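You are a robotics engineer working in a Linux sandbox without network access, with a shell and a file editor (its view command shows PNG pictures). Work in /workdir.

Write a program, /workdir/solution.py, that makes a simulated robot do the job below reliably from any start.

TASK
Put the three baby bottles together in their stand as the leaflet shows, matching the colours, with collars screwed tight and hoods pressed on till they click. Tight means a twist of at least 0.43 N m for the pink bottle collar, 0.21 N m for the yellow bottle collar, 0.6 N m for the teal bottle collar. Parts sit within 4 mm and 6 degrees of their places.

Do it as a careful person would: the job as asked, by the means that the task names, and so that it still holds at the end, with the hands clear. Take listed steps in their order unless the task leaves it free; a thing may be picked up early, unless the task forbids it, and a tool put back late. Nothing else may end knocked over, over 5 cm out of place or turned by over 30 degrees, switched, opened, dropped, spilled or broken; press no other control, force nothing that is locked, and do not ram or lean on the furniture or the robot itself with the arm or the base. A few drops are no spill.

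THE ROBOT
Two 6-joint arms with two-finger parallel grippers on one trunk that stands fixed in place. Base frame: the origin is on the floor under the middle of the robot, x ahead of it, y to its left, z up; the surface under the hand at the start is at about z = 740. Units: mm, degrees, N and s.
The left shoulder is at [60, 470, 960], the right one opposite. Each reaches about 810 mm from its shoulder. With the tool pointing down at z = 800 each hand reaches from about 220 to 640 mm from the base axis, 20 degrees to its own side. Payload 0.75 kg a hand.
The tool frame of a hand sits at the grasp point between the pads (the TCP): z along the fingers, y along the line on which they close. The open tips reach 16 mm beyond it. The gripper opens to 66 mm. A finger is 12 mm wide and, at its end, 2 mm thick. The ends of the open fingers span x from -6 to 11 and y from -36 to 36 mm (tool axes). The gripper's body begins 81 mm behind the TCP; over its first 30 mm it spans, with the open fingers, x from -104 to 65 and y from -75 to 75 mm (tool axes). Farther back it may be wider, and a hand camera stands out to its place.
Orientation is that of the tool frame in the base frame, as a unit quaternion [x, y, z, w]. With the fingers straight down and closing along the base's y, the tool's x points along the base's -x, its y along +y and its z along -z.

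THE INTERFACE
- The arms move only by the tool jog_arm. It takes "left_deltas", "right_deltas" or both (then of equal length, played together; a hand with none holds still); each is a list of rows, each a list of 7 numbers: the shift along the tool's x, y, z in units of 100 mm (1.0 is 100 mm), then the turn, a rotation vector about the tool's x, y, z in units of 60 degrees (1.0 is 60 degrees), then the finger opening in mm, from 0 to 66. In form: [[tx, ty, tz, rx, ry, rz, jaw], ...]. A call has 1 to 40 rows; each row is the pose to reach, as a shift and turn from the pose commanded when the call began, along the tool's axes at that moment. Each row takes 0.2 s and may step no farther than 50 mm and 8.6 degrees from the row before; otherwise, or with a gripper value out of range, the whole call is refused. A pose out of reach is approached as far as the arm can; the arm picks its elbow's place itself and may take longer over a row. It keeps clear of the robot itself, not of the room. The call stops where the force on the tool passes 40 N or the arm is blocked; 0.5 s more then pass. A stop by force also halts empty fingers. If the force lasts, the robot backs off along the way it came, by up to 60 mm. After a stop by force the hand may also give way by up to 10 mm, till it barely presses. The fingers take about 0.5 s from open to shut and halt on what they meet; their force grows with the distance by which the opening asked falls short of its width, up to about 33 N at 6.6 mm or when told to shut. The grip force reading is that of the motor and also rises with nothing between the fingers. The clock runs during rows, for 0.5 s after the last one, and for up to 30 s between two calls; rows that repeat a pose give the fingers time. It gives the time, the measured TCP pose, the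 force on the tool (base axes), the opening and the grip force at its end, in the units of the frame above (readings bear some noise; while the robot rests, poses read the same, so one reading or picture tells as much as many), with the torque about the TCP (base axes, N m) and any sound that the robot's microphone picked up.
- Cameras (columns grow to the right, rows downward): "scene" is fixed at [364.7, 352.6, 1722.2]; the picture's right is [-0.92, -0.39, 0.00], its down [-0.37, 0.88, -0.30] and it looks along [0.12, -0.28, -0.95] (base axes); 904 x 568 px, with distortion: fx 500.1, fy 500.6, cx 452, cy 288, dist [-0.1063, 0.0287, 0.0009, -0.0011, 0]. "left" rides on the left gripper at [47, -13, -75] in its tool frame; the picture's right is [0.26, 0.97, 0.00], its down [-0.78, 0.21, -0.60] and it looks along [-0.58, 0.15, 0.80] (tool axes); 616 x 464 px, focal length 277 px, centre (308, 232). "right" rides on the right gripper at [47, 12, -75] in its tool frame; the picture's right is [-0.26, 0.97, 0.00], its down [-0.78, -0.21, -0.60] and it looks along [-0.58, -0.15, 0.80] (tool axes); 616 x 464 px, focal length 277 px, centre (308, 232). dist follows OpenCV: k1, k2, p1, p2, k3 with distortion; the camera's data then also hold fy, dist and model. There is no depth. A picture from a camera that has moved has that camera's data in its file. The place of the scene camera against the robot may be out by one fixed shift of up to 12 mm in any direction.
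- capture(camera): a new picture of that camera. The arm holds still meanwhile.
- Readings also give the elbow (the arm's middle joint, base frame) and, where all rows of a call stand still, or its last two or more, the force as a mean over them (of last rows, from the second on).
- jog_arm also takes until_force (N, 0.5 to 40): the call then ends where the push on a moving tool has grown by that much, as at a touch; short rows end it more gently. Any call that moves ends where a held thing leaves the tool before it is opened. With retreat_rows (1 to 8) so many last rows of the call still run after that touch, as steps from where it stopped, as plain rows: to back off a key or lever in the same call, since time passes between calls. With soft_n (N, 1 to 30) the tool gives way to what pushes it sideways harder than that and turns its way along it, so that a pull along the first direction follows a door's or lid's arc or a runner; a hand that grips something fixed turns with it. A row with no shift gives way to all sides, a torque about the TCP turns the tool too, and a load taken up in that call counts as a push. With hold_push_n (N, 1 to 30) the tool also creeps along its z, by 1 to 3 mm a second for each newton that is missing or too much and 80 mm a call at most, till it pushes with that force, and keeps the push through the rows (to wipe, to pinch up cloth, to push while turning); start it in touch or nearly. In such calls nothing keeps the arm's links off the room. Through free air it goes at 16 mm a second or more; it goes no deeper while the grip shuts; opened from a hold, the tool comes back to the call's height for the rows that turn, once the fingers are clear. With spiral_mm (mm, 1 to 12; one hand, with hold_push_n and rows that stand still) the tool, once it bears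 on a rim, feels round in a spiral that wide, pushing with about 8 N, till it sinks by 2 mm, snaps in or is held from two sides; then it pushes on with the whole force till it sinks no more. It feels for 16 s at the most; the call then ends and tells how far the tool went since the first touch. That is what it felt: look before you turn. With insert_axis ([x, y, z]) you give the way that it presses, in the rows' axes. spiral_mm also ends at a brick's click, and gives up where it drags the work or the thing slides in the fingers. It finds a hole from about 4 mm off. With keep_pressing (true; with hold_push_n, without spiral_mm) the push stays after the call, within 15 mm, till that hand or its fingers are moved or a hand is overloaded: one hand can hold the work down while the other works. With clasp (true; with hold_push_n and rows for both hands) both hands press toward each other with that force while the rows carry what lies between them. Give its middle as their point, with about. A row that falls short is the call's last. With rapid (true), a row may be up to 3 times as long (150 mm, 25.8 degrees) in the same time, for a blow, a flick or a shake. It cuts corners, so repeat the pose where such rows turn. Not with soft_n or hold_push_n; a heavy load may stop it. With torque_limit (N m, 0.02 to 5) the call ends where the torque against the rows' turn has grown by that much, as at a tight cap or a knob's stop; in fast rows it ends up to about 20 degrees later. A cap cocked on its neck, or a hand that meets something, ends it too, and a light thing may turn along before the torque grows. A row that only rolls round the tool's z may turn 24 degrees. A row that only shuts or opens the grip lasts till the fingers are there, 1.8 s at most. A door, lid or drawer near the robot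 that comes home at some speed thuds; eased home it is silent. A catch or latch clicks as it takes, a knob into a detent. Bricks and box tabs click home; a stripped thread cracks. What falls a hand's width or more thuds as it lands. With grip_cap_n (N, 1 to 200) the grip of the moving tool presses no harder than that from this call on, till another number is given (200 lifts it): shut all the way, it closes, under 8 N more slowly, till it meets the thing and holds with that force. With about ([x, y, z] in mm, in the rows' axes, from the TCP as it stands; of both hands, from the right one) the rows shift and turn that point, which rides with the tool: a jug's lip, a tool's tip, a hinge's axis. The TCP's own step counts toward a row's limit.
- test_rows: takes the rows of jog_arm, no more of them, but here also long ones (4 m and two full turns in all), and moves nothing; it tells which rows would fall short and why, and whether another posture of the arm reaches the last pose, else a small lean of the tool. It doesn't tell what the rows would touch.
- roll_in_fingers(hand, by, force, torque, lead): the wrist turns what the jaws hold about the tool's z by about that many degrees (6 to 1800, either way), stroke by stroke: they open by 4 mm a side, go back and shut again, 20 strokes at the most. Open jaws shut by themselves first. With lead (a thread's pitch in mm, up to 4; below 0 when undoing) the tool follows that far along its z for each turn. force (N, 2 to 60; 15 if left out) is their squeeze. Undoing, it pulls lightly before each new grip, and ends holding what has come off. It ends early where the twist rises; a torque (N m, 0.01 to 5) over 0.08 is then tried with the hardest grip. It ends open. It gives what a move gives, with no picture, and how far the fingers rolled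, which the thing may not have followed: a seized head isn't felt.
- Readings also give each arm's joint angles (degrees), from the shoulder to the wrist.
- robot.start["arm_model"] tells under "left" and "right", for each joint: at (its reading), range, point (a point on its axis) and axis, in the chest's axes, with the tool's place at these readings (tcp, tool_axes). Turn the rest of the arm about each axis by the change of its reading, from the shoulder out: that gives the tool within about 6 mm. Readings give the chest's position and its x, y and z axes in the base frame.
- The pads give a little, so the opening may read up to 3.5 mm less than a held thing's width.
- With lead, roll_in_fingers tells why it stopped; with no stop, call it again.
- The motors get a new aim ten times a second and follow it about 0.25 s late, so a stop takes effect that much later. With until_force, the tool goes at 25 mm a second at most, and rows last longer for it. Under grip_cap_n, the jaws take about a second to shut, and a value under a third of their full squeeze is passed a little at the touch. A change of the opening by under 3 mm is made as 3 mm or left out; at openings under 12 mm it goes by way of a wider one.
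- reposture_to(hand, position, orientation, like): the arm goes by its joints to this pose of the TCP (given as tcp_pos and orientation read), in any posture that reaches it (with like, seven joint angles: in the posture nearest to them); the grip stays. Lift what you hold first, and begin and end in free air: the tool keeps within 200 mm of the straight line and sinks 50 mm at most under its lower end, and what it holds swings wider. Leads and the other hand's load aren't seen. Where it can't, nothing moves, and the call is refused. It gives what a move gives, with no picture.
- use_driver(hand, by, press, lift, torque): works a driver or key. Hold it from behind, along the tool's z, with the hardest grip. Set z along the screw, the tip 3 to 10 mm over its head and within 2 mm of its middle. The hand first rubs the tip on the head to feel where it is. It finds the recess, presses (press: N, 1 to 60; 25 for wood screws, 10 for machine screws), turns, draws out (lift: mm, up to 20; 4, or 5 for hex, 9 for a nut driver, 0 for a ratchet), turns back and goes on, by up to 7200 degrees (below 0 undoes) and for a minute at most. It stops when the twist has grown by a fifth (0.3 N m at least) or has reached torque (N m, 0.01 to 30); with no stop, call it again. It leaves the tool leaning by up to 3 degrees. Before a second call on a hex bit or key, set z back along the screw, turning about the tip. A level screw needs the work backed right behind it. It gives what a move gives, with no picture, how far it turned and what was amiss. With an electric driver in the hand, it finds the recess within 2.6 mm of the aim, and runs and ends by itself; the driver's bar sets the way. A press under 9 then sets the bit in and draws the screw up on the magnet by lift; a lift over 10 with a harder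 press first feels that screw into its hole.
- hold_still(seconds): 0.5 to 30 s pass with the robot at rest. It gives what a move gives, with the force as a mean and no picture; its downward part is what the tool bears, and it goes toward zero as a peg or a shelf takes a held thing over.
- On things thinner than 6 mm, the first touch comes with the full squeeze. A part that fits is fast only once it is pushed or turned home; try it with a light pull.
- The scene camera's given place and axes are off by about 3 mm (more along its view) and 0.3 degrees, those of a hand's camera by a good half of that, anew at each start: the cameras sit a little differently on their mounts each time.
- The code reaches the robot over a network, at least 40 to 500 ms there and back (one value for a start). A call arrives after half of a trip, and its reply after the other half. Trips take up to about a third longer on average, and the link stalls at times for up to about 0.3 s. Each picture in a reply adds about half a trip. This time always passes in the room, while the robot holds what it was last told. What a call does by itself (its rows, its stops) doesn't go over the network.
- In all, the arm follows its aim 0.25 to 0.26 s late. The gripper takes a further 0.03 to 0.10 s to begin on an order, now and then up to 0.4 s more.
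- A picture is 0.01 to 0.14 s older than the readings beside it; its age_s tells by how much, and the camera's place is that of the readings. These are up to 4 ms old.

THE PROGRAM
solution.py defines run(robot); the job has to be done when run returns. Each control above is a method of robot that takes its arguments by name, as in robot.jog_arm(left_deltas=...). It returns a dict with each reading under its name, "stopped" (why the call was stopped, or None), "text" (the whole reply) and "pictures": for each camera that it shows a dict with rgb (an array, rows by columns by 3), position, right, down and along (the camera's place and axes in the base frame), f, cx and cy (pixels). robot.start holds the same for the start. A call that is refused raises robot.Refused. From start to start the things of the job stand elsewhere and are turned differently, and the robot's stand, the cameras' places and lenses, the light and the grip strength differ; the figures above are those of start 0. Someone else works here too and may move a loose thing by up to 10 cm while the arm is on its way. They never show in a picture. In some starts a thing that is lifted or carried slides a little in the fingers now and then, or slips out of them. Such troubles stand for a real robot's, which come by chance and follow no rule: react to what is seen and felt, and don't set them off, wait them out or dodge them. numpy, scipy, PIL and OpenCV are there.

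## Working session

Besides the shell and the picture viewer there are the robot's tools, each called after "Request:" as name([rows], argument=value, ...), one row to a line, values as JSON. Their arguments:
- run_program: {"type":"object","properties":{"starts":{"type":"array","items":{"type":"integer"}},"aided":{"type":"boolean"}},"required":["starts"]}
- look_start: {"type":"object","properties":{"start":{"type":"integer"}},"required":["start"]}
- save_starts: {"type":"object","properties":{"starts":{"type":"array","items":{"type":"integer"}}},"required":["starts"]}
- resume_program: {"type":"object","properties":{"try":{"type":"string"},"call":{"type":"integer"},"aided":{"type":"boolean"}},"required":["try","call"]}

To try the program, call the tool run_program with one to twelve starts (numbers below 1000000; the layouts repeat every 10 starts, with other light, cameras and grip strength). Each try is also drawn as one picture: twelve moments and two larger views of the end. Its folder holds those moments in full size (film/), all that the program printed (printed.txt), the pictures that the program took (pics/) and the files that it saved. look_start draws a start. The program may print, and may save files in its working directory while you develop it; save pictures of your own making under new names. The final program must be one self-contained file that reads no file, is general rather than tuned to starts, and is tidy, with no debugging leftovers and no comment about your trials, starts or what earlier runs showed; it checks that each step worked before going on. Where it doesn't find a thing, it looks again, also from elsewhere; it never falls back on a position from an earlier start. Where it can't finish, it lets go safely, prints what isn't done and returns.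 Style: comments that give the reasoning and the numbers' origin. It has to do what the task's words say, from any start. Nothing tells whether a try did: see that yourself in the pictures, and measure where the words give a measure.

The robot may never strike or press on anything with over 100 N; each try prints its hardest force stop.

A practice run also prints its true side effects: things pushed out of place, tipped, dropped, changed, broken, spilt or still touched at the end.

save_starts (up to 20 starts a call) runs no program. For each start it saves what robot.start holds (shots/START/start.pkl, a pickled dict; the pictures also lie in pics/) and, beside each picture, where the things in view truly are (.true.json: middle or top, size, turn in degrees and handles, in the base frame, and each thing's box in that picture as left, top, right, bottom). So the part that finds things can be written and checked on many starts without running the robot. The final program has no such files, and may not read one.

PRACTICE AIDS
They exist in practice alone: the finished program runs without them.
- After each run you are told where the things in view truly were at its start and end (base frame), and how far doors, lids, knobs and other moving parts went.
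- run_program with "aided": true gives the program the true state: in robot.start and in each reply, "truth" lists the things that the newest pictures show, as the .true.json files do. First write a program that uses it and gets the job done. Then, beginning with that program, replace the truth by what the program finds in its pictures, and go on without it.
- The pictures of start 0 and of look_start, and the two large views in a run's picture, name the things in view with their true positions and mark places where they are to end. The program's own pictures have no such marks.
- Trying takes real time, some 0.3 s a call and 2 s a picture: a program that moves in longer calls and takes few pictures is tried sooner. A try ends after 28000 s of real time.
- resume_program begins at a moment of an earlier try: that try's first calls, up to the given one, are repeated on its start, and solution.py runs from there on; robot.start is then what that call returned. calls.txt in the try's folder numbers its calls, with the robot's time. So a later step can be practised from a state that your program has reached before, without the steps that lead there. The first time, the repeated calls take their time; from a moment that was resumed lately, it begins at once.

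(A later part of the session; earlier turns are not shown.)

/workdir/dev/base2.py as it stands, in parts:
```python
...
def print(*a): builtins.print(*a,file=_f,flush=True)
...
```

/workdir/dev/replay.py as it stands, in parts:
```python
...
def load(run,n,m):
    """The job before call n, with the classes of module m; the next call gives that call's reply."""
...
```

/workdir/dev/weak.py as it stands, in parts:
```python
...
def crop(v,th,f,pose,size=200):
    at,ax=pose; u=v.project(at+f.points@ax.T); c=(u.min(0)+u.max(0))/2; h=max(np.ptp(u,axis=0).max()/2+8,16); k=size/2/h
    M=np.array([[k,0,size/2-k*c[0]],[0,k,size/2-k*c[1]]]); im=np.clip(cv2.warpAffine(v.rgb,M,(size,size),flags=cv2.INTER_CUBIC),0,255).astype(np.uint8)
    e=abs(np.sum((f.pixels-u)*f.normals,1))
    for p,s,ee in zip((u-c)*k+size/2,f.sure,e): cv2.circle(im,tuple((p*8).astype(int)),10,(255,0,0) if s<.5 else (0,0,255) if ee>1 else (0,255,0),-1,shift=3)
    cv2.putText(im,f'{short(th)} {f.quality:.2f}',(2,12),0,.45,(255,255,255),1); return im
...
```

Request:
run_program(starts=[412870,53961,687042,71523,845614,96705,137896,258987,379078,491169,604259,718348])

```text
start 412870: the program ran to its end; ended at 1059 s after 554 calls; force stops 0; side effects: none; picture: runs/042_start412870/film.png
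truly, at the start (base frame, mm): wooden bottle stand middle [478.0, 73.0, 758.0], turned -101.0 degrees; pink baby bottle middle [553.0, 382.0, 804.0], turned -97.0 degrees; bottle teat middle [458.0, 309.0, 766.0], turned -97.0 degrees; yellow baby bottle middle [637.0, 372.0, 804.0], turned -72.0 degrees; bottle teat middle [543.0, 299.0, 766.0], turned -97.0 degrees; teal baby bottle middle [468.0, 392.0, 804.0], turned -47.0 degrees; bottle teat middle [627.0, 289.0, 766.0], turned -97.0 degrees; pink bottle collar middle [605.0, -228.0, 755.0], turned -110.0 degrees; pink bottle hood middle [418.0, -244.0, 766.0], turned -110.0 degrees; yellow bottle collar middle [445.0, -169.0, 755.0], turned -110.0 degrees; yellow bottle hood middle [497.0, -274.0, 766.0], turned -110.0 degrees; teal bottle collar middle [525.0, -199.0, 755.0], turned -110.0 degrees; teal bottle hood middle [577.0, -303.0, 766.0], turned -110.0 degrees; drying tray middle [511.0, -236.0, 747.0], turned -110.0 degrees; drying tray middle [548.0, 343.0, 747.0], turned -97.0 degrees
truly, at the end (base frame, mm): wooden bottle stand middle [476.0, 71.0, 758.0], turned -99.0 degrees; pink baby bottle middle [491.0, 157.0, 805.0], turned 179.0 degrees; yellow baby bottle middle [477.0, 72.0, 805.0], turned -130.0 degrees; teal baby bottle middle [461.0, -16.0, 805.0], turned -140.0 degrees; pink bottle collar middle [491.0, 157.0, 863.0], turned -160.0 degrees; pink bottle hood middle [491.0, 157.0, 888.0], turned -166.0 degrees; yellow bottle collar middle [477.0, 72.0, 863.0], turned 83.0 degrees; yellow bottle hood middle [477.0, 72.0, 888.0], turned 158.0 degrees; teal bottle collar middle [461.0, -16.0, 863.0], turned 171.0 degrees; teal bottle hood middle [461.0, -16.0, 888.0], turned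 -65.0 degrees; drying tray middle [548.0, 343.0, 747.0], turned -97.0 degrees; drying tray middle [511.0, -236.0, 747.0], turned -110.0 degrees
Done. Twists read: pink 0.65 N m, yellow 0.57 N m, teal 0.92 N m

start 53961: the program ran to its end; ended at 1026 s after 497 calls; force stops 0; side effects: none; picture: runs/042_start53961/film.png
truly, at the start (base frame, mm): wooden bottle stand middle [503.0, 103.0, 758.0], turned -75.0 degrees; pink baby bottle middle [676.0, 413.0, 804.0], turned -104.0 degrees; bottle teat middle [574.0, 351.0, 766.0], turned -104.0 degrees; yellow baby bottle middle [759.0, 393.0, 804.0], turned -79.0 degrees; bottle teat middle [656.0, 331.0, 766.0], turned -104.0 degrees; teal baby bottle middle [594.0, 433.0, 804.0], turned -54.0 degrees; bottle teat middle [739.0, 311.0, 766.0], turned -104.0 degrees; pink bottle collar middle [518.0, -113.0, 755.0], turned -101.0 degrees; pink bottle hood middle [337.0, -160.0, 766.0], turned -101.0 degrees; yellow bottle collar middle [351.0, -82.0, 755.0], turned -101.0 degrees; yellow bottle hood middle [420.0, -176.0, 766.0], turned -101.0 degrees; teal bottle collar middle [435.0, -97.0, 755.0], turned -101.0 degrees; teal bottle hood middle [504.0, -192.0, 766.0], turned -101.0 degrees; drying tray middle [428.0, -137.0, 747.0], turned -101.0 degrees; drying tray middle [667.0, 374.0, 747.0], turned -104.0 degrees
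truly, at the end (base frame, mm): wooden bottle stand middle [496.0, 126.0, 758.0], turned -71.0 degrees; pink baby bottle middle [469.0, 209.0, 805.0], turned 174.0 degrees; yellow baby bottle middle [496.0, 127.0, 805.0], turned 113.0 degrees; teal baby bottle middle [523.0, 41.0, 805.0], turned -148.0 degrees; pink bottle collar middle [469.0, 209.0, 863.0], turned -143.0 degrees; pink bottle hood middle [469.0, 209.0, 888.0], turned -154.0 degrees; yellow bottle collar middle [496.0, 127.0, 863.0], turned 111.0 degrees; yellow bottle hood middle [496.0, 127.0, 888.0], turned 161.0 degrees; teal bottle collar middle [523.0, 41.0, 863.0], turned -176.0 degrees; teal bottle hood middle [523.0, 41.0, 888.0], turned -83.0 degrees
Done. Twists read: pink 0.71 N m, yellow 0.57 N m, teal 0.85 N m

start 687042: the program ran to its end; ended at 1032 s after 497 calls; force stops 0; side effects: none; picture: runs/042_start687042/film.png
truly, at the start (base frame, mm): wooden bottle stand middle [465.0, 84.0, 758.0], turned -80.0 degrees; pink baby bottle middle [632.0, 397.0, 804.0], turned -106.0 degrees; bottle teat middle [526.0, 341.0, 766.0], turned -106.0 degrees; yellow baby bottle middle [713.0, 373.0, 804.0], turned -81.0 degrees; bottle teat middle [608.0, 316.0, 766.0], turned -106.0 degrees; teal baby bottle middle [550.0, 421.0, 804.0], turned -56.0 degrees; bottle teat middle [689.0, 292.0, 766.0], turned -106.0 degrees; pink bottle collar middle [653.0, -163.0, 755.0], turned -93.0 degrees; pink bottle hood middle [479.0, -234.0, 766.0], turned -93.0 degrees; yellow bottle collar middle [483.0, -154.0, 755.0], turned -93.0 degrees; yellow bottle hood middle [564.0, -239.0, 766.0], turned -93.0 degrees; teal bottle collar middle [568.0, -159.0, 755.0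], turned -93.0 degrees; teal bottle hood middle [649.0, -243.0, 766.0], turned -93.0 degrees
truly, at the end (base frame, mm): wooden bottle stand middle [459.0, 86.0, 758.0], turned -78.0 degrees; pink baby bottle middle [441.0, 171.0, 805.0], turned 173.0 degrees; yellow baby bottle middle [459.0, 85.0, 805.0], turned 121.0 degrees; teal baby bottle middle [476.0, -1.0, 805.0], turned -148.0 degrees; pink bottle collar middle [441.0, 171.0, 863.0], turned -111.0 degrees; pink bottle hood middle [441.0, 171.0, 888.0], turned -40.0 degrees; yellow bottle collar middle [459.0, 85.0, 863.0], turned -151.0 degrees; yellow bottle hood middle [459.0, 85.0, 888.0], turned -166.0 degrees; teal bottle collar middle [476.0, -1.0, 863.0], turned -161.0 degrees; teal bottle hood middle [476.0, -1.0, 888.0], turned -94.0 degrees
Done. Twists read: pink 0.65 N m, yellow 0.44 N m, teal 0.83 N m

start 71523: the program ran to its end; ended at 934 s after 506 calls; force stops 0; side effects: none; picture: runs/042_start71523/film.png
truly, at the start (base frame, mm): wooden bottle stand middle [544.0, 85.0, 758.0], turned -82.0 degrees; pink baby bottle middle [450.0, 420.0, 804.0], turned -77.0 degrees; bottle teat middle [386.0, 319.0, 766.0], turned -77.0 degrees; yellow baby bottle middle [533.0, 439.0, 804.0], turned -52.0 degrees; bottle teat middle [469.0, 338.0, 766.0], turned -77.0 degrees; teal baby bottle middle [367.0, 401.0, 804.0], turned -27.0 degrees; bottle teat middle [552.0, 357.0, 766.0], turned -77.0 degrees; pink bottle collar middle [625.0, -167.0, 755.0], turned -80.0 degrees; pink bottle hood middle [471.0, -275.0, 766.0], turned -80.0 degrees; yellow bottle collar middle [457.0, -196.0, 755.0], turned -80.0 degrees; yellow bottle hood middle [554.0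, -260.0, 766.0], turned -80.0 degrees; teal bottle collar middle [541.0, -181.0, 755.0], turned -80.0 degrees; teal bottle hood middle [638.0, -246.0, 766.0], turned -80.0 degrees; drying tray middle [548.0, -221.0, 747.0], turned -80.0 degrees; drying tray middle [459.0, 381.0, 747.0], turned -77.0 degrees
truly, at the end (base frame, mm): wooden bottle stand middle [534.0, 91.0, 758.0], turned -84.0 degrees; pink baby bottle middle [526.0, 178.0, 805.0], turned 176.0 degrees; yellow baby bottle middle [534.0, 92.0, 805.0], turned 174.0 degrees; teal baby bottle middle [543.0, 3.0, 805.0], turned -135.0 degrees; pink bottle collar middle [526.0, 178.0, 863.0], turned -79.0 degrees; pink bottle hood middle [526.0, 178.0, 888.0], turned -6.0 degrees; yellow bottle collar middle [534.0, 92.0, 863.0], turned -102.0 degrees; yellow bottle hood middle [534.0, 92.0, 888.0], turned -86.0 degrees; teal bottle collar middle [543.0, 3.0, 863.0], turned -168.0 degrees; teal bottle hood middle [543.0, 3.0, 888.0], turned -96.0 degrees; drying tray middle [459.0, 381.0, 747.0], turned -77.0 degrees
Done. Twists read: pink 0.77 N m, yellow 0.44 N m, teal 0.84 N m

start 845614: the program ran to its end; ended at 1111 s after 579 calls; force stops 0; side effects: none; picture: runs/042_start845614/film.png
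truly, at the start (base frame, mm): wooden bottle stand middle [589.0, 108.0, 758.0], turned -98.0 degrees; pink baby bottle middle [541.0, 413.0, 804.0], turned -102.0 degrees; bottle teat middle [440.0, 350.0, 766.0], turned -102.0 degrees; yellow baby bottle middle [624.0, 395.0, 804.0], turned -77.0 degrees; bottle teat middle [523.0, 331.0, 766.0], turned -102.0 degrees; teal baby bottle middle [458.0, 432.0, 804.0], turned -52.0 degrees; bottle teat middle [606.0, 313.0, 766.0], turned -102.0 degrees; pink bottle collar middle [653.0, -167.0, 755.0], turned -105.0 degrees; pink bottle hood middle [468.0, -199.0, 766.0], turned -105.0 degrees; yellow bottle collar middle [489.0, -122.0, 755.0], turned -105.0 degrees; yellow bottle hood middle [550.0, -222.0, 766.0], turned -105.0 degrees; teal bottle collar middle [571.0, -144.0, 755.0], turned -105.0 degrees; teal bottle hood middle [632.0, -244.0, 766.0], turned -105.0 degrees; drying tray middle [561.0, -183.0, 747.0], turned -105.0 degrees; drying tray middle [532.0, 374.0, 747.0], turned -102.0 degrees
truly, at the end (base frame, mm): wooden bottle stand middle [584.0, 114.0, 758.0], turned -99.0 degrees; pink baby bottle middle [599.0, 201.0, 805.0], turned 173.0 degrees; yellow baby bottle middle [585.0, 114.0, 805.0], turned 161.0 degrees; teal baby bottle middle [569.0, 27.0, 805.0], turned 166.0 degrees; pink bottle collar middle [599.0, 201.0, 863.0], turned 177.0 degrees; pink bottle hood middle [599.0, 201.0, 888.0], turned -58.0 degrees; yellow bottle collar middle [585.0, 114.0, 863.0], turned 129.0 degrees; yellow bottle hood middle [585.0, 114.0, 888.0], turned -140.0 degrees; teal bottle collar middle [569.0, 27.0, 863.0], turned 161.0 degrees; teal bottle hood middle [569.0, 27.0, 888.0], turned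 -156.0 degrees; drying tray middle [532.0, 374.0, 747.0], turned -102.0 degrees
Setback: the teat is not where it was
Done. Twists read: pink 0.66 N m, yellow 0.52 N m, teal 0.84 N m

start 96705: the program ran to its end; ended at 1233 s after 617 calls; force stops 0; side effects: none; picture: runs/042_start96705/film.png
truly, at the start (base frame, mm): wooden bottle stand middle [564.0, 130.0, 758.0], turned -93.0 degrees; pink baby bottle middle [648.0, 410.0, 804.0], turned -96.0 degrees; bottle teat middle [554.0, 336.0, 766.0], turned -96.0 degrees; yellow baby bottle middle [732.0, 401.0, 804.0], turned -71.0 degrees; bottle teat middle [639.0, 326.0, 766.0], turned -96.0 degrees; teal baby bottle middle [563.0, 419.0, 804.0], turned -46.0 degrees; bottle teat middle [723.0, 317.0, 766.0], turned -96.0 degrees; pink bottle collar middle [546.0, -126.0, 755.0], turned -100.0 degrees; pink bottle hood middle [364.0, -174.0, 766.0], turned -100.0 degrees; yellow bottle collar middle [379.0, -95.0, 755.0], turned -100.0 degrees; yellow bottle hood middle [448.0, -189.0, 766.0], turned -100.0 degrees; teal bottle collar middle [462.0, -110.0, 755.0], turned -100.0 degrees; teal bottle hood middle [532.0, -204.0, 766.0], turned -100.0 degrees; drying tray middle [455.0, -150.0, 747.0], turned -100.0 degrees; drying tray middle [643.0, 370.0, 747.0], turned -96.0 degrees
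truly, at the end (base frame, mm): wooden bottle stand middle [560.0, 135.0, 758.0], turned -93.0 degrees; pink baby bottle middle [565.0, 222.0, 805.0], turned -179.0 degrees; yellow baby bottle middle [561.0, 134.0, 805.0], turned 114.0 degrees; teal baby bottle middle [555.0, 46.0, 805.0], turned -168.0 degrees; pink bottle collar middle [565.0, 222.0, 863.0], turned -117.0 degrees; pink bottle hood middle [565.0, 222.0, 888.0], turned -155.0 degrees; yellow bottle collar middle [561.0, 134.0, 863.0], turned 123.0 degrees; yellow bottle hood middle [561.0, 134.0, 888.0], turned 160.0 degrees; teal bottle collar middle [555.0, 46.0, 863.0], turned -138.0 degrees; teal bottle hood middle [555.0, 46.0, 888.0], turned -36.0 degrees
Setback: the teal hood is not seated
Setback: the teal hood is not where it was
Done. Twists read: pink 0.65 N m, yellow 0.54 N m, teal 0.84 N m

start 137896: the program ran to its end; ended at 1165 s after 549 calls; force stops 0; side effects: none; picture: runs/042_start137896/film.png
truly, at the start (base frame, mm): wooden bottle stand middle [485.0, 16.0, 758.0], turned -102.0 degrees; pink baby bottle middle [606.0, 304.0, 804.0], turned -101.0 degrees; bottle teat middle [507.0, 237.0, 766.0], turned -101.0 degrees; yellow baby bottle middle [689.0, 288.0, 804.0], turned -76.0 degrees; bottle teat middle [590.0, 221.0, 766.0], turned -101.0 degrees; teal baby bottle middle [522.0, 320.0, 804.0], turned -51.0 degrees; bottle teat middle [674.0, 206.0, 766.0], turned -101.0 degrees; pink bottle collar middle [604.0, -230.0, 755.0], turned -87.0 degrees; pink bottle hood middle [439.0, -319.0, 766.0], turned -87.0 degrees; yellow bottle collar middle [434.0, -240.0, 755.0], turned -87.0 degrees; yellow bottle hood middle [524.0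, -315.0, 766.0], turned -87.0 degrees; teal bottle collar middle [519.0, -235.0, 755.0], turned -87.0 degrees; teal bottle hood middle [609.0, -310.0, 766.0], turned -87.0 degrees; drying tray middle [598.0, 265.0, 747.0], turned -101.0 degrees
truly, at the end (base frame, mm): wooden bottle stand middle [478.0, 19.0, 758.0], turned -104.0 degrees; pink baby bottle middle [501.0, 103.0, 805.0], turned 173.0 degrees; yellow baby bottle middle [479.0, 19.0, 805.0], turned 104.0 degrees; teal baby bottle middle [455.0, -67.0, 805.0], turned -143.0 degrees; pink bottle collar middle [501.0, 103.0, 863.0], turned -92.0 degrees; pink bottle hood middle [501.0, 103.0, 888.0], turned -13.0 degrees; yellow bottle collar middle [479.0, 19.0, 863.0], turned -106.0 degrees; yellow bottle hood middle [479.0, 19.0, 888.0], turned 180.0 degrees; teal bottle collar middle [455.0, -67.0, 863.0], turned -174.0 degrees; teal bottle hood middle [455.0, -67.0, 888.0], turned -119.0 degrees; drying tray middle [521.0, -275.0, 747.0], turned -87.0 degrees
Done. Twists read: pink 0.80 N m, yellow 0.55 N m, teal 0.86 N m

start 258987: the program ran to its end; ended at 1061 s after 556 calls; force stops 0; side effects: none; picture: runs/042_start258987/film.png
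truly, at the start (base frame, mm): wooden bottle stand middle [521.0, 39.0, 758.0], turned -102.0 degrees; pink baby bottle middle [631.0, 350.0, 804.0], turned -111.0 degrees; bottle teat middle [522.0, 301.0, 766.0], turned -111.0 degrees; yellow baby bottle middle [711.0, 320.0, 804.0], turned -86.0 degrees; bottle teat middle [602.0, 271.0, 766.0], turned -111.0 degrees; teal baby bottle middle [552.0, 380.0, 804.0], turned -61.0 degrees; bottle teat middle [681.0, 241.0, 766.0], turned -111.0 degrees; pink bottle collar middle [593.0, -229.0, 755.0], turned -80.0 degrees; pink bottle hood middle [440.0, -337.0, 766.0], turned -80.0 degrees; yellow bottle collar middle [426.0, -258.0, 755.0], turned -80.0 degrees; yellow bottle hood middle [523.0, -322.0, 766.0], turned -80.0 degrees; teal bottle collar middle [510.0, -243.0, 755.0], turned -80.0 degrees; teal bottle hood middle [607.0, -307.0, 766.0], turned -80.0 degrees; drying tray middle [517.0, -283.0, 747.0], turned -80.0 degrees
truly, at the end (base frame, mm): wooden bottle stand middle [519.0, -34.0, 758.0], turned -99.0 degrees; pink baby bottle middle [534.0, 54.0, 805.0], turned -57.0 degrees; yellow baby bottle middle [518.0, -33.0, 805.0], turned -87.0 degrees; teal baby bottle middle [505.0, -121.0, 805.0], turned -115.0 degrees; pink bottle collar middle [534.0, 54.0, 863.0], turned 42.0 degrees; pink bottle hood middle [534.0, 54.0, 888.0], turned 137.0 degrees; yellow bottle collar middle [518.0, -33.0, 863.0], turned 66.0 degrees; yellow bottle hood middle [518.0, -33.0, 888.0], turned 16.0 degrees; teal bottle collar middle [505.0, -121.0, 863.0], turned -102.0 degrees; teal bottle hood middle [505.0, -121.0, 888.0], turned -65.0 degrees; drying tray middle [517.0, -283.0, 747.0], turned -80.0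 degrees
Setback: the stand is not where it was
Done. Twists read: pink 0.85 N m, yellow 0.55 N m, teal 0.86 N m

start 379078: the program ran to its end; ended at 1141 s after 594 calls; force stops 0; side effects: none; picture: runs/042_start379078/film.png
truly, at the start (base frame, mm): wooden bottle stand middle [556.0, 125.0, 758.0], turned -107.0 degrees; pink baby bottle middle [482.0, 439.0, 804.0], turned -99.0 degrees; bottle teat middle [385.0, 370.0, 766.0], turned -99.0 degrees; yellow baby bottle middle [566.0, 426.0, 804.0], turned -74.0 degrees; bottle teat middle [469.0, 357.0, 766.0], turned -99.0 degrees; teal baby bottle middle [398.0, 453.0, 804.0], turned -49.0 degrees; bottle teat middle [552.0, 343.0, 766.0], turned -99.0 degrees; pink bottle collar middle [655.0, -164.0, 755.0], turned -102.0 degrees; pink bottle hood middle [472.0, -206.0, 766.0], turned -102.0 degrees; yellow bottle collar middle [489.0, -128.0, 755.0], turned -102.0 degrees; yellow bottle hood middle [555.0, -224.0, 766.0], turned -102.0 degrees; teal bottle collar middle [572.0, -146.0, 755.0], turned -102.0 degrees; teal bottle hood middle [638.0, -242.0, 766.0], turned -102.0 degrees; drying tray middle [476.0, 400.0, 747.0], turned -99.0 degrees; drying tray middle [563.0, -185.0, 747.0], turned -102.0 degrees
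truly, at the end (base frame, mm): wooden bottle stand middle [553.0, 126.0, 758.0], turned -109.0 degrees; pink baby bottle middle [583.0, 209.0, 805.0], turned 157.0 degrees; yellow baby bottle middle [553.0, 126.0, 805.0], turned 142.0 degrees; teal baby bottle middle [523.0, 44.0, 805.0], turned 149.0 degrees; pink bottle collar middle [583.0, 209.0, 863.0], turned -122.0 degrees; pink bottle hood middle [583.0, 209.0, 888.0], turned -56.0 degrees; yellow bottle collar middle [553.0, 126.0, 863.0], turned 163.0 degrees; yellow bottle hood middle [553.0, 126.0, 888.0], turned -146.0 degrees; teal bottle collar middle [523.0, 44.0, 863.0], turned 155.0 degrees; teal bottle hood middle [523.0, 44.0, 888.0], turned -156.0 degrees; drying tray middle [476.0, 400.0, 747.0], turned -99.0 degrees
Done. Twists read: pink 0.68 N m, yellow 0.49 N m, teal 0.83 N m

start 491169: the program ran to its end; ended at 1305 s after 670 calls; force stops 0; side effects: none; picture: runs/042_start491169/film.png
truly, at the start (base frame, mm): wooden bottle stand middle [496.0, 23.0, 758.0], turned -128.0 degrees; pink baby bottle middle [592.0, 313.0, 804.0], turned -107.0 degrees; bottle teat middle [486.0, 258.0, 766.0], turned -107.0 degrees; yellow baby bottle middle [673.0, 288.0, 804.0], turned -82.0 degrees; bottle teat middle [567.0, 233.0, 766.0], turned -107.0 degrees; teal baby bottle middle [510.0, 338.0, 804.0], turned -57.0 degrees; bottle teat middle [648.0, 208.0, 766.0], turned -107.0 degrees; pink bottle collar middle [610.0, -231.0, 755.0], turned -90.0 degrees; pink bottle hood middle [441.0, -312.0, 766.0], turned -90.0 degrees; yellow bottle collar middle [440.0, -232.0, 755.0], turned -90.0 degrees; yellow bottle hood middle [526.0, -311.0, 766.0],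 turned -90.0 degrees; teal bottle collar middle [525.0, -231.0, 755.0], turned -90.0 degrees; teal bottle hood middle [611.0, -311.0, 766.0], turned -90.0 degrees
truly, at the end (base frame, mm): wooden bottle stand middle [478.0, 24.0, 758.0], turned -133.0 degrees; pink baby bottle middle [539.0, 89.0, 805.0], turned -91.0 degrees; yellow baby bottle middle [478.0, 25.0, 805.0], turned -119.0 degrees; teal baby bottle middle [418.0, -42.0, 805.0], turned -114.0 degrees; pink bottle collar middle [539.0, 89.0, 863.0], turned 5.0 degrees; pink bottle hood middle [539.0, 89.0, 888.0], turned 92.0 degrees; yellow bottle collar middle [478.0, 25.0, 863.0], turned -6.0 degrees; yellow bottle hood middle [478.0, 25.0, 888.0], turned 47.0 degrees; teal bottle collar middle [418.0, -42.0, 863.0], turned -91.0 degrees; teal bottle hood middle [418.0, -42.0, 888.0], turned -69.0 degrees; drying tray middle [525.0, -271.0, 747.0], turned -90.0 degrees
Done. Twists read: pink 0.65 N m, yellow 0.55 N m, teal 0.82 N m

start 604259: the program ran to its end; ended at 1829 s after 876 calls; force stops 0; side effects: none; picture: runs/042_start604259/film.png
truly, at the start (base frame, mm): wooden bottle stand middle [496.0, 23.0, 758.0], turned -128.0 degrees; pink baby bottle middle [592.0, 313.0, 804.0], turned -107.0 degrees; bottle teat middle [486.0, 258.0, 766.0], turned -107.0 degrees; yellow baby bottle middle [673.0, 288.0, 804.0], turned -82.0 degrees; bottle teat middle [567.0, 233.0, 766.0], turned -107.0 degrees; teal baby bottle middle [511.0, 338.0, 804.0], turned -57.0 degrees; bottle teat middle [648.0, 208.0, 766.0], turned -107.0 degrees; pink bottle collar middle [610.0, -231.0, 755.0], turned -90.0 degrees; pink bottle hood middle [441.0, -312.0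, 766.0], turned -90.0 degrees; yellow bottle collar middle [440.0, -232.0, 755.0], turned -90.0 degrees; yellow bottle hood middle [526.0, -311.0, 766.0], turned -90.0 degrees; teal bottle collar middle [525.0, -231.0, 755.0], turned -90.0 degrees; teal bottle hood middle [611.0, -311.0, 766.0], turned -90.0 degrees; drying tray middle [525.0, -271.0, 747.0], turned -90.0 degrees; drying tray middle [580.0, 275.0, 747.0], turned -107.0 degrees
truly, at the end (base frame, mm): wooden bottle stand middle [475.0, 25.0, 758.0], turned -134.0 degrees; pink baby bottle middle [538.0, 88.0, 805.0], turned -82.0 degrees; yellow baby bottle middle [475.0, 25.0, 805.0], turned -59.0 degrees; teal baby bottle middle [413.0, -40.0, 805.0], turned -117.0 degrees; pink bottle collar middle [538.0, 88.0, 863.0], turned -1.0 degrees; pink bottle hood middle [538.0, 88.0, 888.0], turned 93.0 degrees; yellow bottle collar middle [475.0, 25.0, 863.0], turned 3.0 degrees; yellow bottle hood middle [475.0, 25.0, 888.0], turned 50.0 degrees; teal bottle collar middle [413.0, -40.0, 863.0], turned -115.0 degrees; teal bottle hood middle [413.0, -40.0, 888.0], turned -71.0 degrees; drying tray middle [525.0, -271.0, 747.0], turned -90.0 degrees
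Setback: the pink collar does not go in
Setback: the teal hood is not where it was
Done. Twists read: pink 0.71 N m, yellow 0.45 N m, teal 0.82 N m

start 718348: the program ran to its end; ended at 1346 s after 696 calls; force stops 0; side effects: none; picture: runs/042_start718348/film.png
truly, at the start (base frame, mm): wooden bottle stand middle [555.0, 125.0, 758.0], turned -107.0 degrees; pink baby bottle middle [482.0, 440.0, 804.0], turned -99.0 degrees; bottle teat middle [385.0, 370.0, 766.0], turned -99.0 degrees; yellow baby bottle middle [566.0, 426.0, 804.0], turned -74.0 degrees; bottle teat middle [468.0, 357.0, 766.0], turned -99.0 degrees; teal baby bottle middle [398.0, 453.0, 804.0], turned -49.0 degrees; bottle teat middle [552.0, 343.0, 766.0], turned -99.0 degrees; pink bottle collar middle [655.0, -164.0, 755.0], turned -102.0 degrees; pink bottle hood middle [472.0, -206.0, 766.0], turned -102.0 degrees; yellow bottle collar middle [489.0, -127.0, 755.0], turned -102.0 degrees; yellow bottle hood middle [555.0, -224.0, 766.0], turned -102.0 degrees; teal bottle collar middle [572.0, -146.0, 755.0], turned -102.0 degrees; teal bottle hood middle [638.0, -242.0, 766.0], turned -102.0 degrees; drying tray middle [476.0, 400.0, 747.0], turned -99.0 degrees
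truly, at the end (base frame, mm): wooden bottle stand middle [555.0, 127.0, 758.0], turned -109.0 degrees; pink baby bottle middle [584.0, 209.0, 805.0], turned 160.0 degrees; yellow baby bottle middle [556.0, 126.0, 805.0], turned 141.0 degrees; teal baby bottle middle [526.0, 43.0, 805.0], turned 156.0 degrees; pink bottle collar middle [584.0, 209.0, 863.0], turned -119.0 degrees; pink bottle hood middle [584.0, 209.0, 888.0], turned -57.0 degrees; yellow bottle collar middle [556.0, 126.0, 863.0], turned -147.0 degrees; yellow bottle hood middle [556.0, 126.0, 888.0], turned 155.0 degrees; teal bottle collar middle [526.0, 43.0, 863.0], turned 133.0 degrees; teal bottle hood middle [526.0, 43.0, 888.0], turned -139.0 degrees; drying tray middle [476.0, 400.0, 747.0], turned -99.0 degrees
Setback: the yellow hood is not where it was
Setback: the yellow hood does not go in
Done. Twists read: pink 0.67 N m, yellow 0.59 N m, teal 0.83 N m
```

```bash
cd /workdir && python3 - <<'EOF'
from PIL import Image, ImageDraw
import glob
W,H=400,250
rs=sorted(glob.glob('runs/042_*'))
im=Image.new('RGB',(3*W,4*H))
for i,r in enumerate(rs):
    fs=[f for f in sorted(glob.glob(r+'/film/*')) if f.endswith(('png','jpg'))]
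    a,b=Image.open(fs[0]).convert('RGB'),Image.open(fs[11]).convert('RGB')
    w,h=a.size
    m=Image.blend(a,b,.6).crop((int(.18*w),int(.05*h),int(.86*w),int(.85*h))).resize((W,H))
    ImageDraw.Draw(m).text((4,4),r[14:],fill='red')
    im.paste(m,(i%3*W,i//3*H))
im.save('tmp/blend042.png')
EOF
cat > dev/cams.py <<'EOF'
import glob,json,sys
for f in sorted(glob.glob(f'/workdir/runs/{sys.argv[1]}/pics/*.json')):
    b=f.split('/')[-1][:-5]; n=int(b.split('_')[0])
    if int(sys.argv[2])<=n<=int(sys.argv[3]) and (len(sys.argv)<5 or sys.argv[4] in b): print(b[:5],*[round(x) for x in json.load(open(f))['position']],end='; ')
print()
EOF
cat > dev/sheet.py <<'EOF'
import glob,sys
from PIL import Image, ImageDraw
W,H,C=272,205,5
fs=[glob.glob(f'/workdir/runs/{sys.argv[1]}/pics/{int(n):03d}_*.png')[0] for n in sys.argv[2:]]
im=Image.new('RGB',(C*W,-(-len(fs)//C)*H))
for i,f in enumerate(fs):
    c=Image.open(f).convert('RGB').resize((W,H)); ImageDraw.Draw(c).text((3,3),f.split('/')[-1],fill='red'); im.paste(c,(i%C*W,i//C*H))
im.save('/workdir/tmp/sheet.png')
EOF
python3 dev/cams.py 042_start96705 400 600 right; python3 dev/cams.py 042_start258987 20 50
```

```text
407_r 408 -55 832; 413_r 408 -295 867; 415_r 415 -274 831; 421_r 305 28 982; 427_r 306 30 952; 433_r 306 29 951; 437_r 306 29 950; 440_r 306 30 938; 444_r 290 1 994; 447_r 382 -286 868; 449_r 377 -265 832; 455_r 224 22 984; 459_r 227 23 954; 462_r 227 25 940; 466_r 215 -7 998; 469_r 432 -134 852; 471_r 455 -149 817; 477_r 422 8 971; 487_r 422 8 942; 494_r 422 6 936; 498_r 422 7 939; 501_r 422 9 929; 515_r 423 10 936; 524_r 421 10 939; 535_r 422 8 938; 538_r 422 10 930; 547_r 424 9 936; 552_r 421 12 940; 557_r 424 12 940; 560_r 424 14 929; 564_r 420 -30 966; 575_r 394 -7 983; 584_r 406 -19 974; 586_r 410 11 940; 591_r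 429 10 942; 595_r 423 3 909; 598_r 424 4 896; 
021_r 315 -82 1012; 026_l 505 175 901; 028_l 477 193 996; 031_l 343 -6 979; 032_l 343 -6 979; 037_r 525 -175 886; 049_r 259 -92 1018; 050_s 243 264 1949; 
```

View /workdir/tmp/blend042.png

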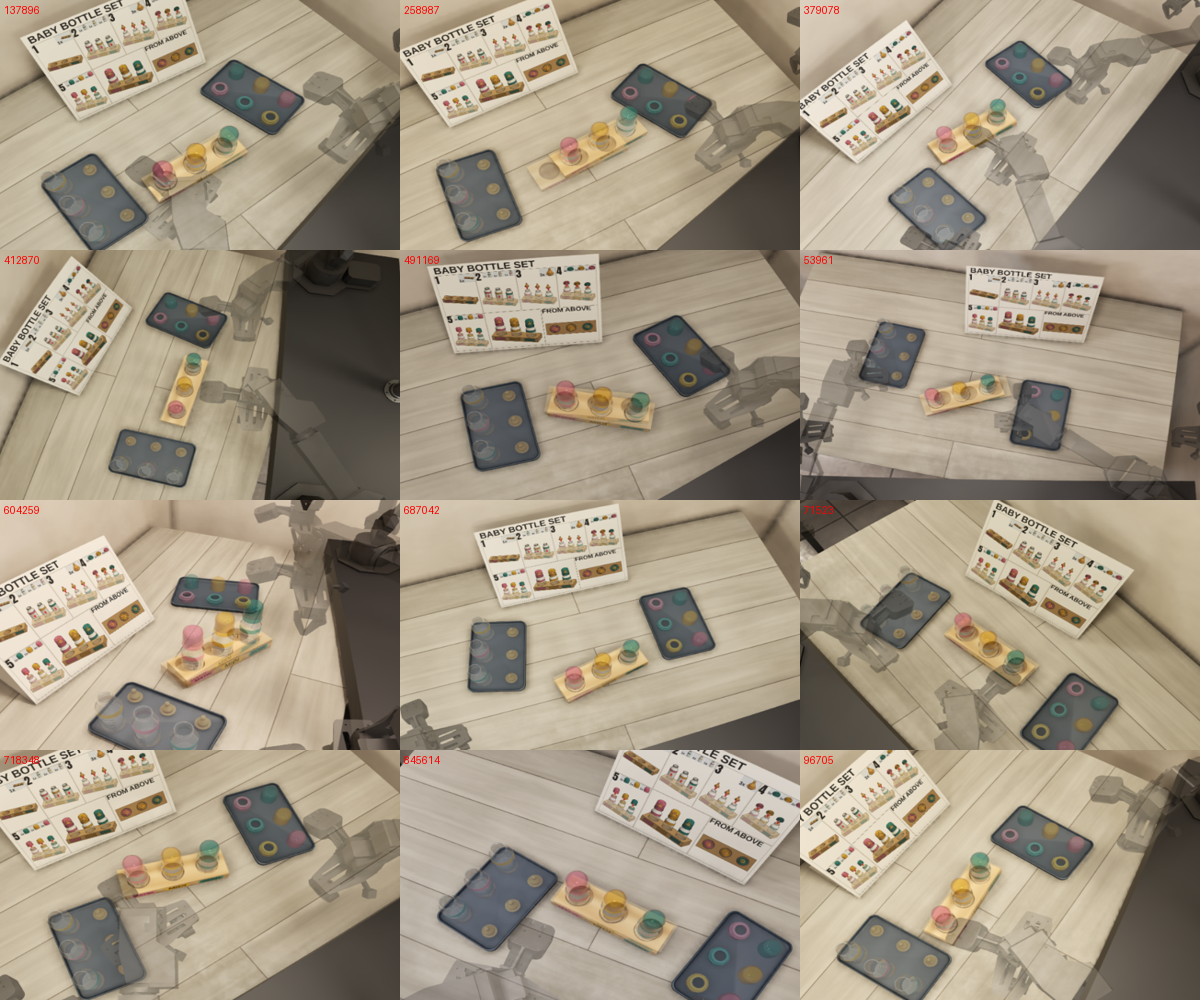

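```bash
cd /workdir && python3 dev/cams.py 042_start96705 556 625; python3 dev/sheet.py 042_start96705 498 501 502 538 539 560 561 564 565 575 584 586 591 595 598
```

```text
557_r 424 12 940; 558_l 259 369 1056; 560_r 424 14 929; 561_l 259 369 1056; 564_r 420 -30 966; 565_l 259 369 1056; 568_l 406 256 1129; 570_l 296 108 1070; 571_l 296 108 1070; 575_r 394 -7 983; 578_l 406 255 1128; 580_l 290 108 1063; 581_l 290 108 1063; 584_r 406 -19 974; 586_r 410 11 940; 591_r 429 10 942; 592_l 262 368 1056; 595_r 423 3 909; 596_l 262 368 1056; 598_r 424 4 896; 599_l 262 368 1056; 603_r 419 -51 928; 604_l 262 368 1056; 607_l 230 139 1020; 608_r 278 -195 1057; 618_l 310 135 1020; 619_r 278 -195 1057; 
```

View /workdir/tmp/sheet.png

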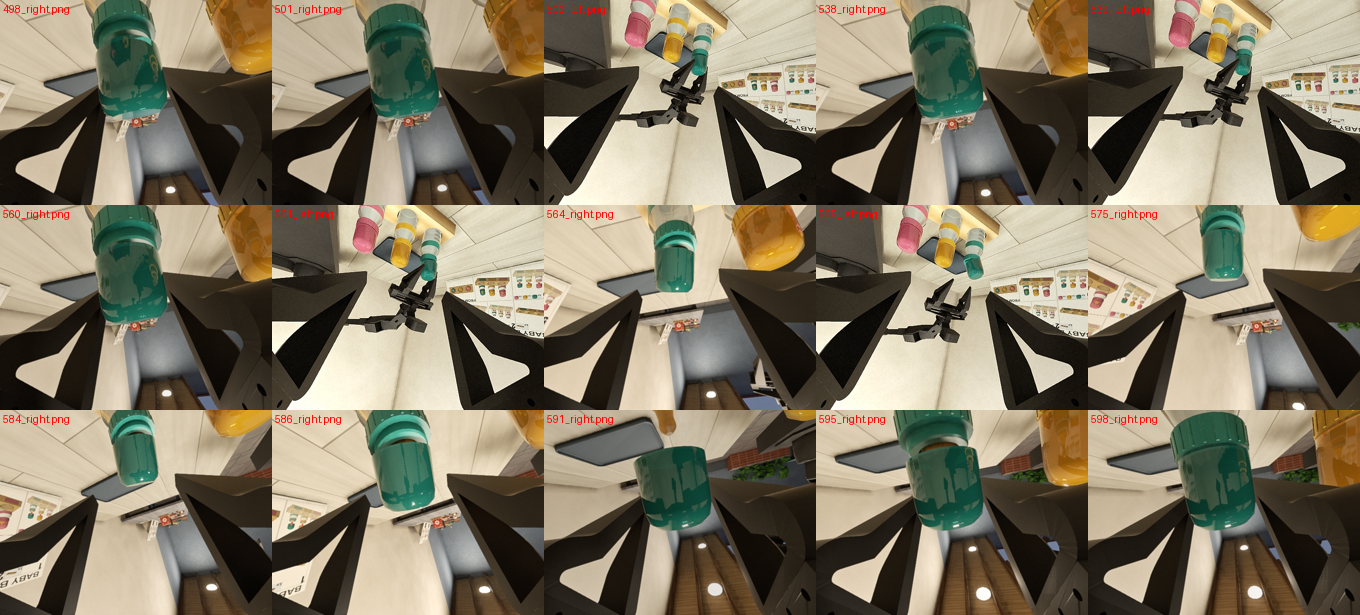

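```bash
cd /workdir && python3 dev/cams.py 042_start718348 400 720 right; python3 dev/cams.py 042_start604259 185 560 right;  python3 dev/cams.py 042_start604259 680 860 right; python3 dev/cams.py 042_start845614 100 190 left
```

```text
422_r 400 -52 823; 429_r 443 -209 866; 432_r 394 -212 1006; 434_r 461 -355 985; 435_r 461 -355 985; 438_r 364 -192 867; 440_r 386 -190 830; 445_r 225 25 980; 451_r 226 24 949; 456_r 226 25 950; 459_r 226 26 936; 463_r 216 -7 993; 466_r 407 -169 866; 468_r 433 -165 829; 473_r 320 18 977; 479_r 321 20 950; 486_r 320 20 948; 494_r 320 21 948; 497_r 321 22 940; 502_r 320 19 945; 506_r 320 19 944; 509_r 320 21 936; 517_r 320 18 942; 521_r 320 18 941; 524_r 320 19 934; 530_r 318 18 941; 533_r 319 20 927; 545_r 317 16 933; 548_r 318 17 927; 553_r 317 15 930; 557_r 317 16 922; 569_r 314 14 933; 576_r 314 16 932; 579_r 315 18 924; 586_r 314 13 926; 592_r 315 14 925; 596_r 315 15 918; 611_r 202 -175 1000; 613_r 355 -309 980; 614_r 355 -309 980; 617_r 363 -225 862; 619_r 357 -202 825; 625_r 321 22 976; 629_r 323 21 950; 632_r 323 22 936; 636_r 318 -11 998; 639_r 539 -314 851; 641_r 559 -296 816; 646_r 418 9 972; 653_r 418 12 942; 656_r 419 14 933; 661_r 418 14 944; 666_r 418 16 946; 669_r 418 18 929; 673_r 413 -20 977; 678_r 278 -192 1052; 688_r 278 -192 1052; 698_r 278 -192 1052; 710_r 257 -478 1094; 
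187_r 275 -188 1054; 191_r 275 -188 1054; 202_r 275 -188 1054; 206_r 275 -188 1054; 209_r 275 -188 1054; 213_r 275 -188 1054; 217_r 458 -316 846; 219_r 467 -298 818; 224_r 217 26 965; 227_r 216 24 924; 232_r 217 23 924; 235_r 217 24 908; 239_r 208 -3 961; 243_r 338 -188 853; 245_r 357 -193 818; 251_r 294 30 962; 258_r 295 30 925; 261_r 295 30 911; 265_r 283 4 962; 268_r 496 -185 831; 270_r 518 -191 806; 277_r 387 17 952; 280_r 386 18 912; 283_r 386 20 905; 289_r 388 18 911; 295_r 387 18 911; 298_r 388 20 904; 307_r 388 18 906; 314_r 387 19 910; 317_r 387 19 903; 327_r 387 18 911; 332_r 387 20 912; 335_r 388 21 903; 347_r 387 17 912; 355_r 386 19 910; 358_r 387 21 904; 364_r 386 20 912; 369_r 386 21 910; 372_r 387 22 904; 379_r 384 19 910; 383_r 385 20 911; 386_r 386 21 902; 396_r 386 17 910; 412_r 386 20 912; 415_r 387 21 903; 427_r 201 -171 996; 429_r 353 -307 979; 430_r 353 -307 979; 433_r 245 -49 831; 435_r 266 -59 804; 441_r 391 17 951; 448_r 389 21 914; 451_r 390 23 905; 457_r 388 18 913; 462_r 388 19 913; 465_r 389 21 903; 472_r 388 17 909; 477_r 388 20 909; 480_r 388 21 899; 489_r 385 17 904; 493_r 386 18 906; 501_r 386 19 905; 504_r 387 20 899; 510_r 384 15 901; 513_r 384 16 900; 516_r 384 18 895; 522_r 384 17 899; 529_r 384 19 899; 532_r 384 21 893; 547_r 380 17 900; 552_r 380 20 900; 555_r 381 22 890; 
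699_r 326 -53 815; 704_r 258 -51 814; 766_r 257 -53 816; 772_r 521 -375 863; 775_r 456 -270 1003; 777_r 515 -412 982; 778_r 515 -412 982; 781_r 514 -305 863; 784_r 531 -289 827; 789_r 220 32 973; 797_r 219 34 941; 800_r 219 35 929; 804_r 208 3 984; 807_r 423 -268 865; 809_r 446 -273 826; 814_r 316 25 973; 820_r 315 28 944; 823_r 315 29 930; 828_r 309 -3 993; 831_r 366 -210 851; 833_r 386 -231 818; 838_r 410 18 962; 846_r 411 20 931; 852_r 410 19 930; 858_r 410 19 932; 
101_l 283 122 937; 106_l 285 124 915; 109_l 286 123 882; 114_l 262 140 964; 117_l 513 330 895; 121_l 492 430 1010; 123_l 474 312 993; 124_l 474 312 993; 128_l 497 382 895; 130_l 513 380 851; 136_l 374 131 976; 139_l 373 134 957; 142_l 374 133 941; 147_l 354 150 1004; 150_l 429 318 897; 152_l 449 320 850; 158_l 215 148 973; 162_l 213 150 952; 166_l 213 149 940; 170_l 200 173 1005; 173_l 381 426 892; 175_l 391 413 851; 182_l 292 140 976; 185_l 289 143 958; 189_l 290 143 943; 
```

```bash
cd /workdir && cat > dev/zoom.py <<'EOF'
import glob,sys,json,numpy as np
from PIL import Image, ImageDraw
run=sys.argv[1]; P=np.array(eval(sys.argv[2]),float); ns=[int(n) for n in sys.argv[3:]]
W,H=226,226
im=Image.new('RGB',(len(ns)*W,2*H))
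for i,n in enumerate(ns):
    for k in (0,1):
        f=glob.glob(f'/workdir/runs/{run}/pics/{n+k:03d}_*.png')[0]; d=json.load(open(f[:-3]+'json')); p=P-d['position']; z=p@d['along']
        u=d['cx']+d['f']*(p@d['right'])/z; v=d['cy']+d['f']*(p@d['down'])/z; r=d['f']*(42 if k==0 else 60)/z
        c=Image.open(f).convert('RGB').crop((int(u-r),int(v-r),int(u+r),int(v+r))).resize((W,H),Image.BICUBIC).rotate(180); ImageDraw.Draw(c).text((3,3),f.split('/')[-1],fill='red'); im.paste(c,(i*W,k*H))
im.save('/workdir/tmp/zoom.png')
EOF
python3 dev/zoom.py 042_start604259 432,90,868 280 283 298 335 386 451; cp tmp/zoom.png tmp/zoom1.png; python3 dev/zoom.py 042_start718348 348,92,880 494 497 509 533 596 632; python3 -c "
from PIL import Image
a,b=Image.open('tmp/zoom1.png'),Image.open('tmp/zoom.png'); im=Image.new('RGB',(a.width,a.height*2)); im.paste(a,(0,0)); im.paste(b,(0,a.height)); im.save('tmp/zoom.png')"
```

```text
(no output)
```

View /workdir/tmp/zoom.png

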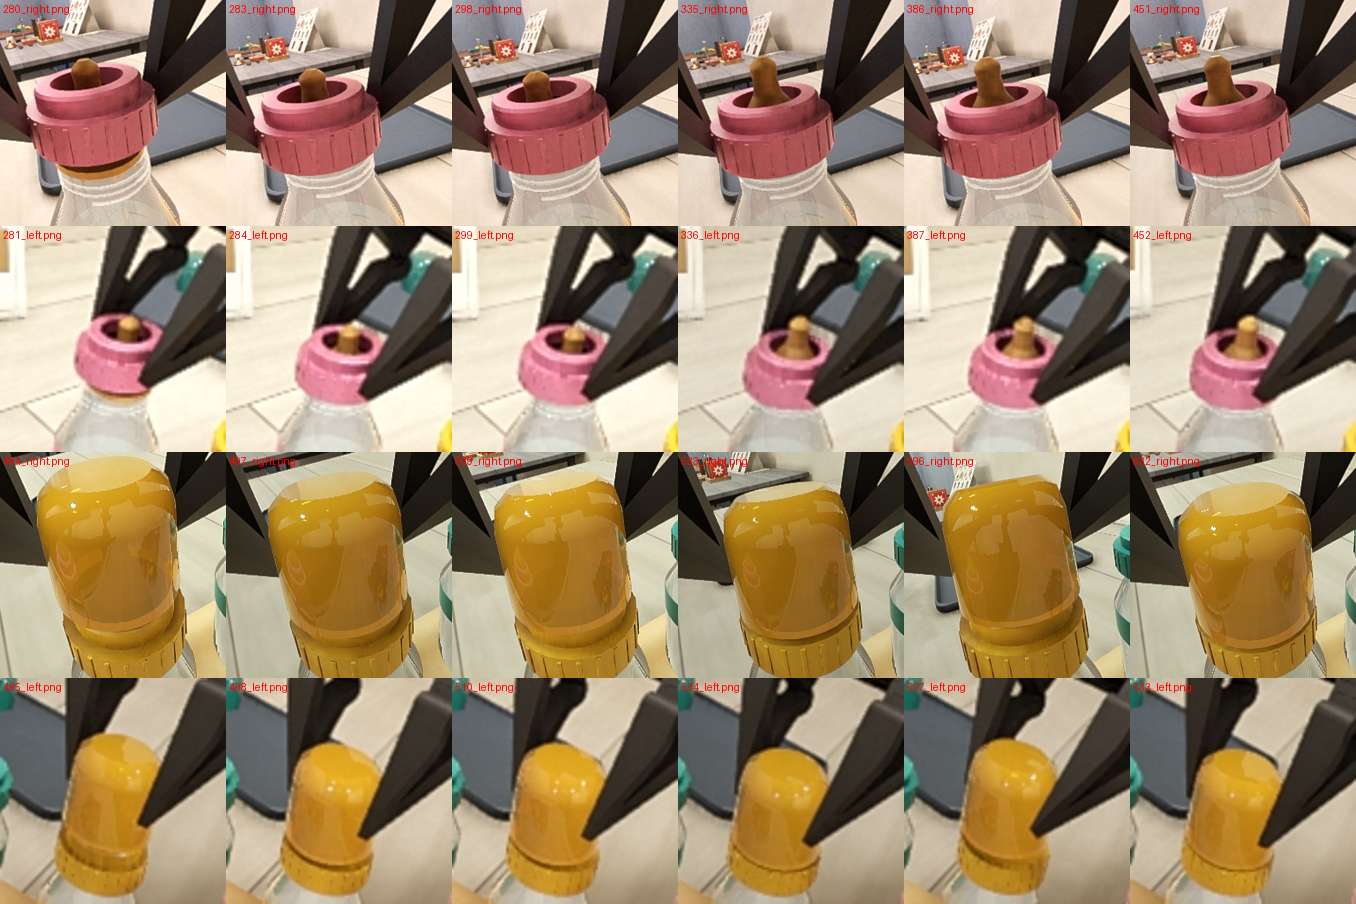

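```bash
cd /workdir && python3 - <<'EOF'
import glob
from PIL import Image, ImageDraw
W,H=330,248
L=[('258987',21,26,31),('845614',10,117,123),('604259',268,772,775),('718348',16,429,432)]
im=Image.new('RGB',(4*W,3*H))
for i,(r,*ns) in enumerate(L):
    for k,n in enumerate(ns):
        fs=sorted(glob.glob(f'runs/042_start{r}/pics/*.png'),key=lambda f:abs(int(f.split('/')[-1][:3])-n))
        c=Image.open(fs[0]).convert('RGB').resize((W,H)); ImageDraw.Draw(c).text((3,3),r+' '+fs[0].split('/')[-1],fill='red'); im.paste(c,(i*W,k*H))
im.save('tmp/sheet.png')
EOF
md5sum solution.py runs/042_start96705/solution.py runs/041_start21340/solution.py; grep -niE "start [0-9]|trial|earlier run|debug|TODO" solution.py; grep -n "print(" solution.py
```

```text
485bd18f8eaa2ae0003cf75ece51577f  solution.py
485bd18f8eaa2ae0003cf75ece51577f  runs/042_start96705/solution.py
485bd18f8eaa2ae0003cf75ece51577f  runs/041_start21340/solution.py
1989:                print('Setback:', trouble)
2000:            print('The hands are not clear:', trouble)
2003:            print('Not done:', ', '.join(left))
2005:            print('Done. Twists read:', ', '.join(f'{colour} {twist:.2f} N m' for colour, twist in self.twists.items()))
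```

View /workdir/tmp/sheet.png

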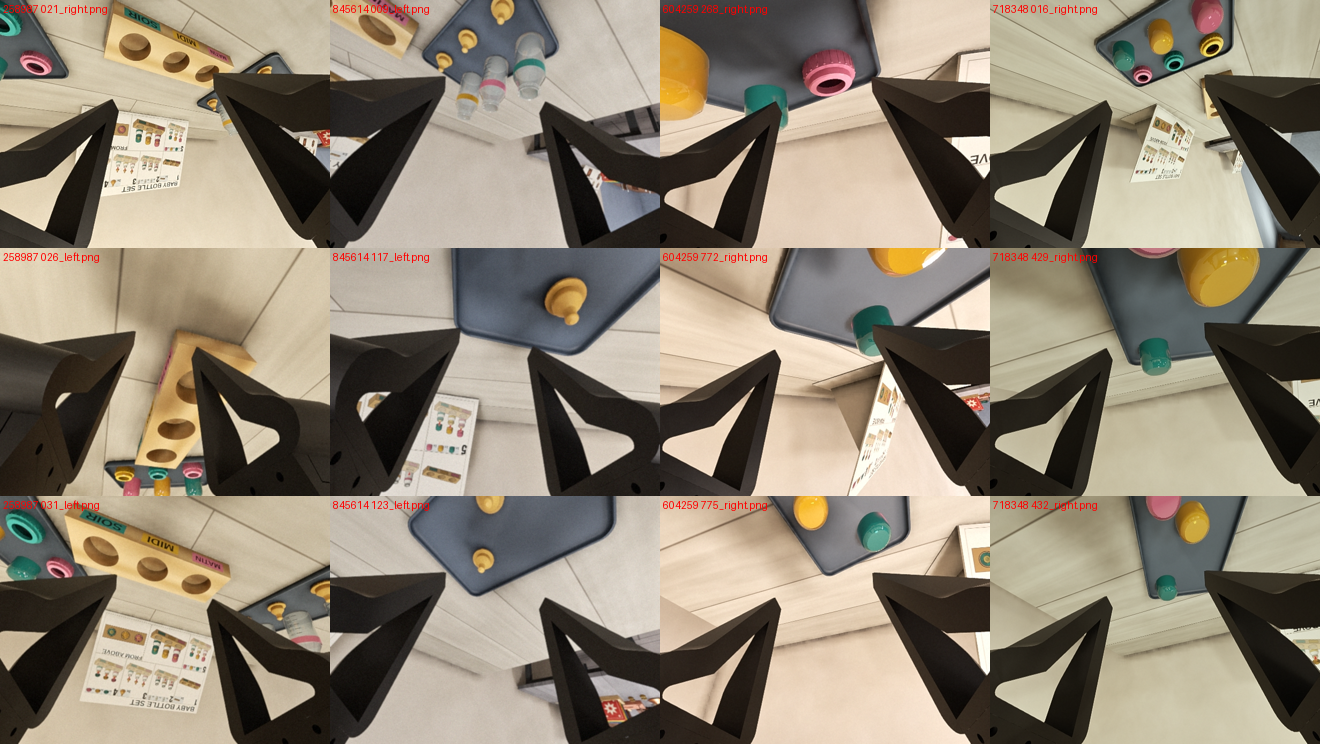

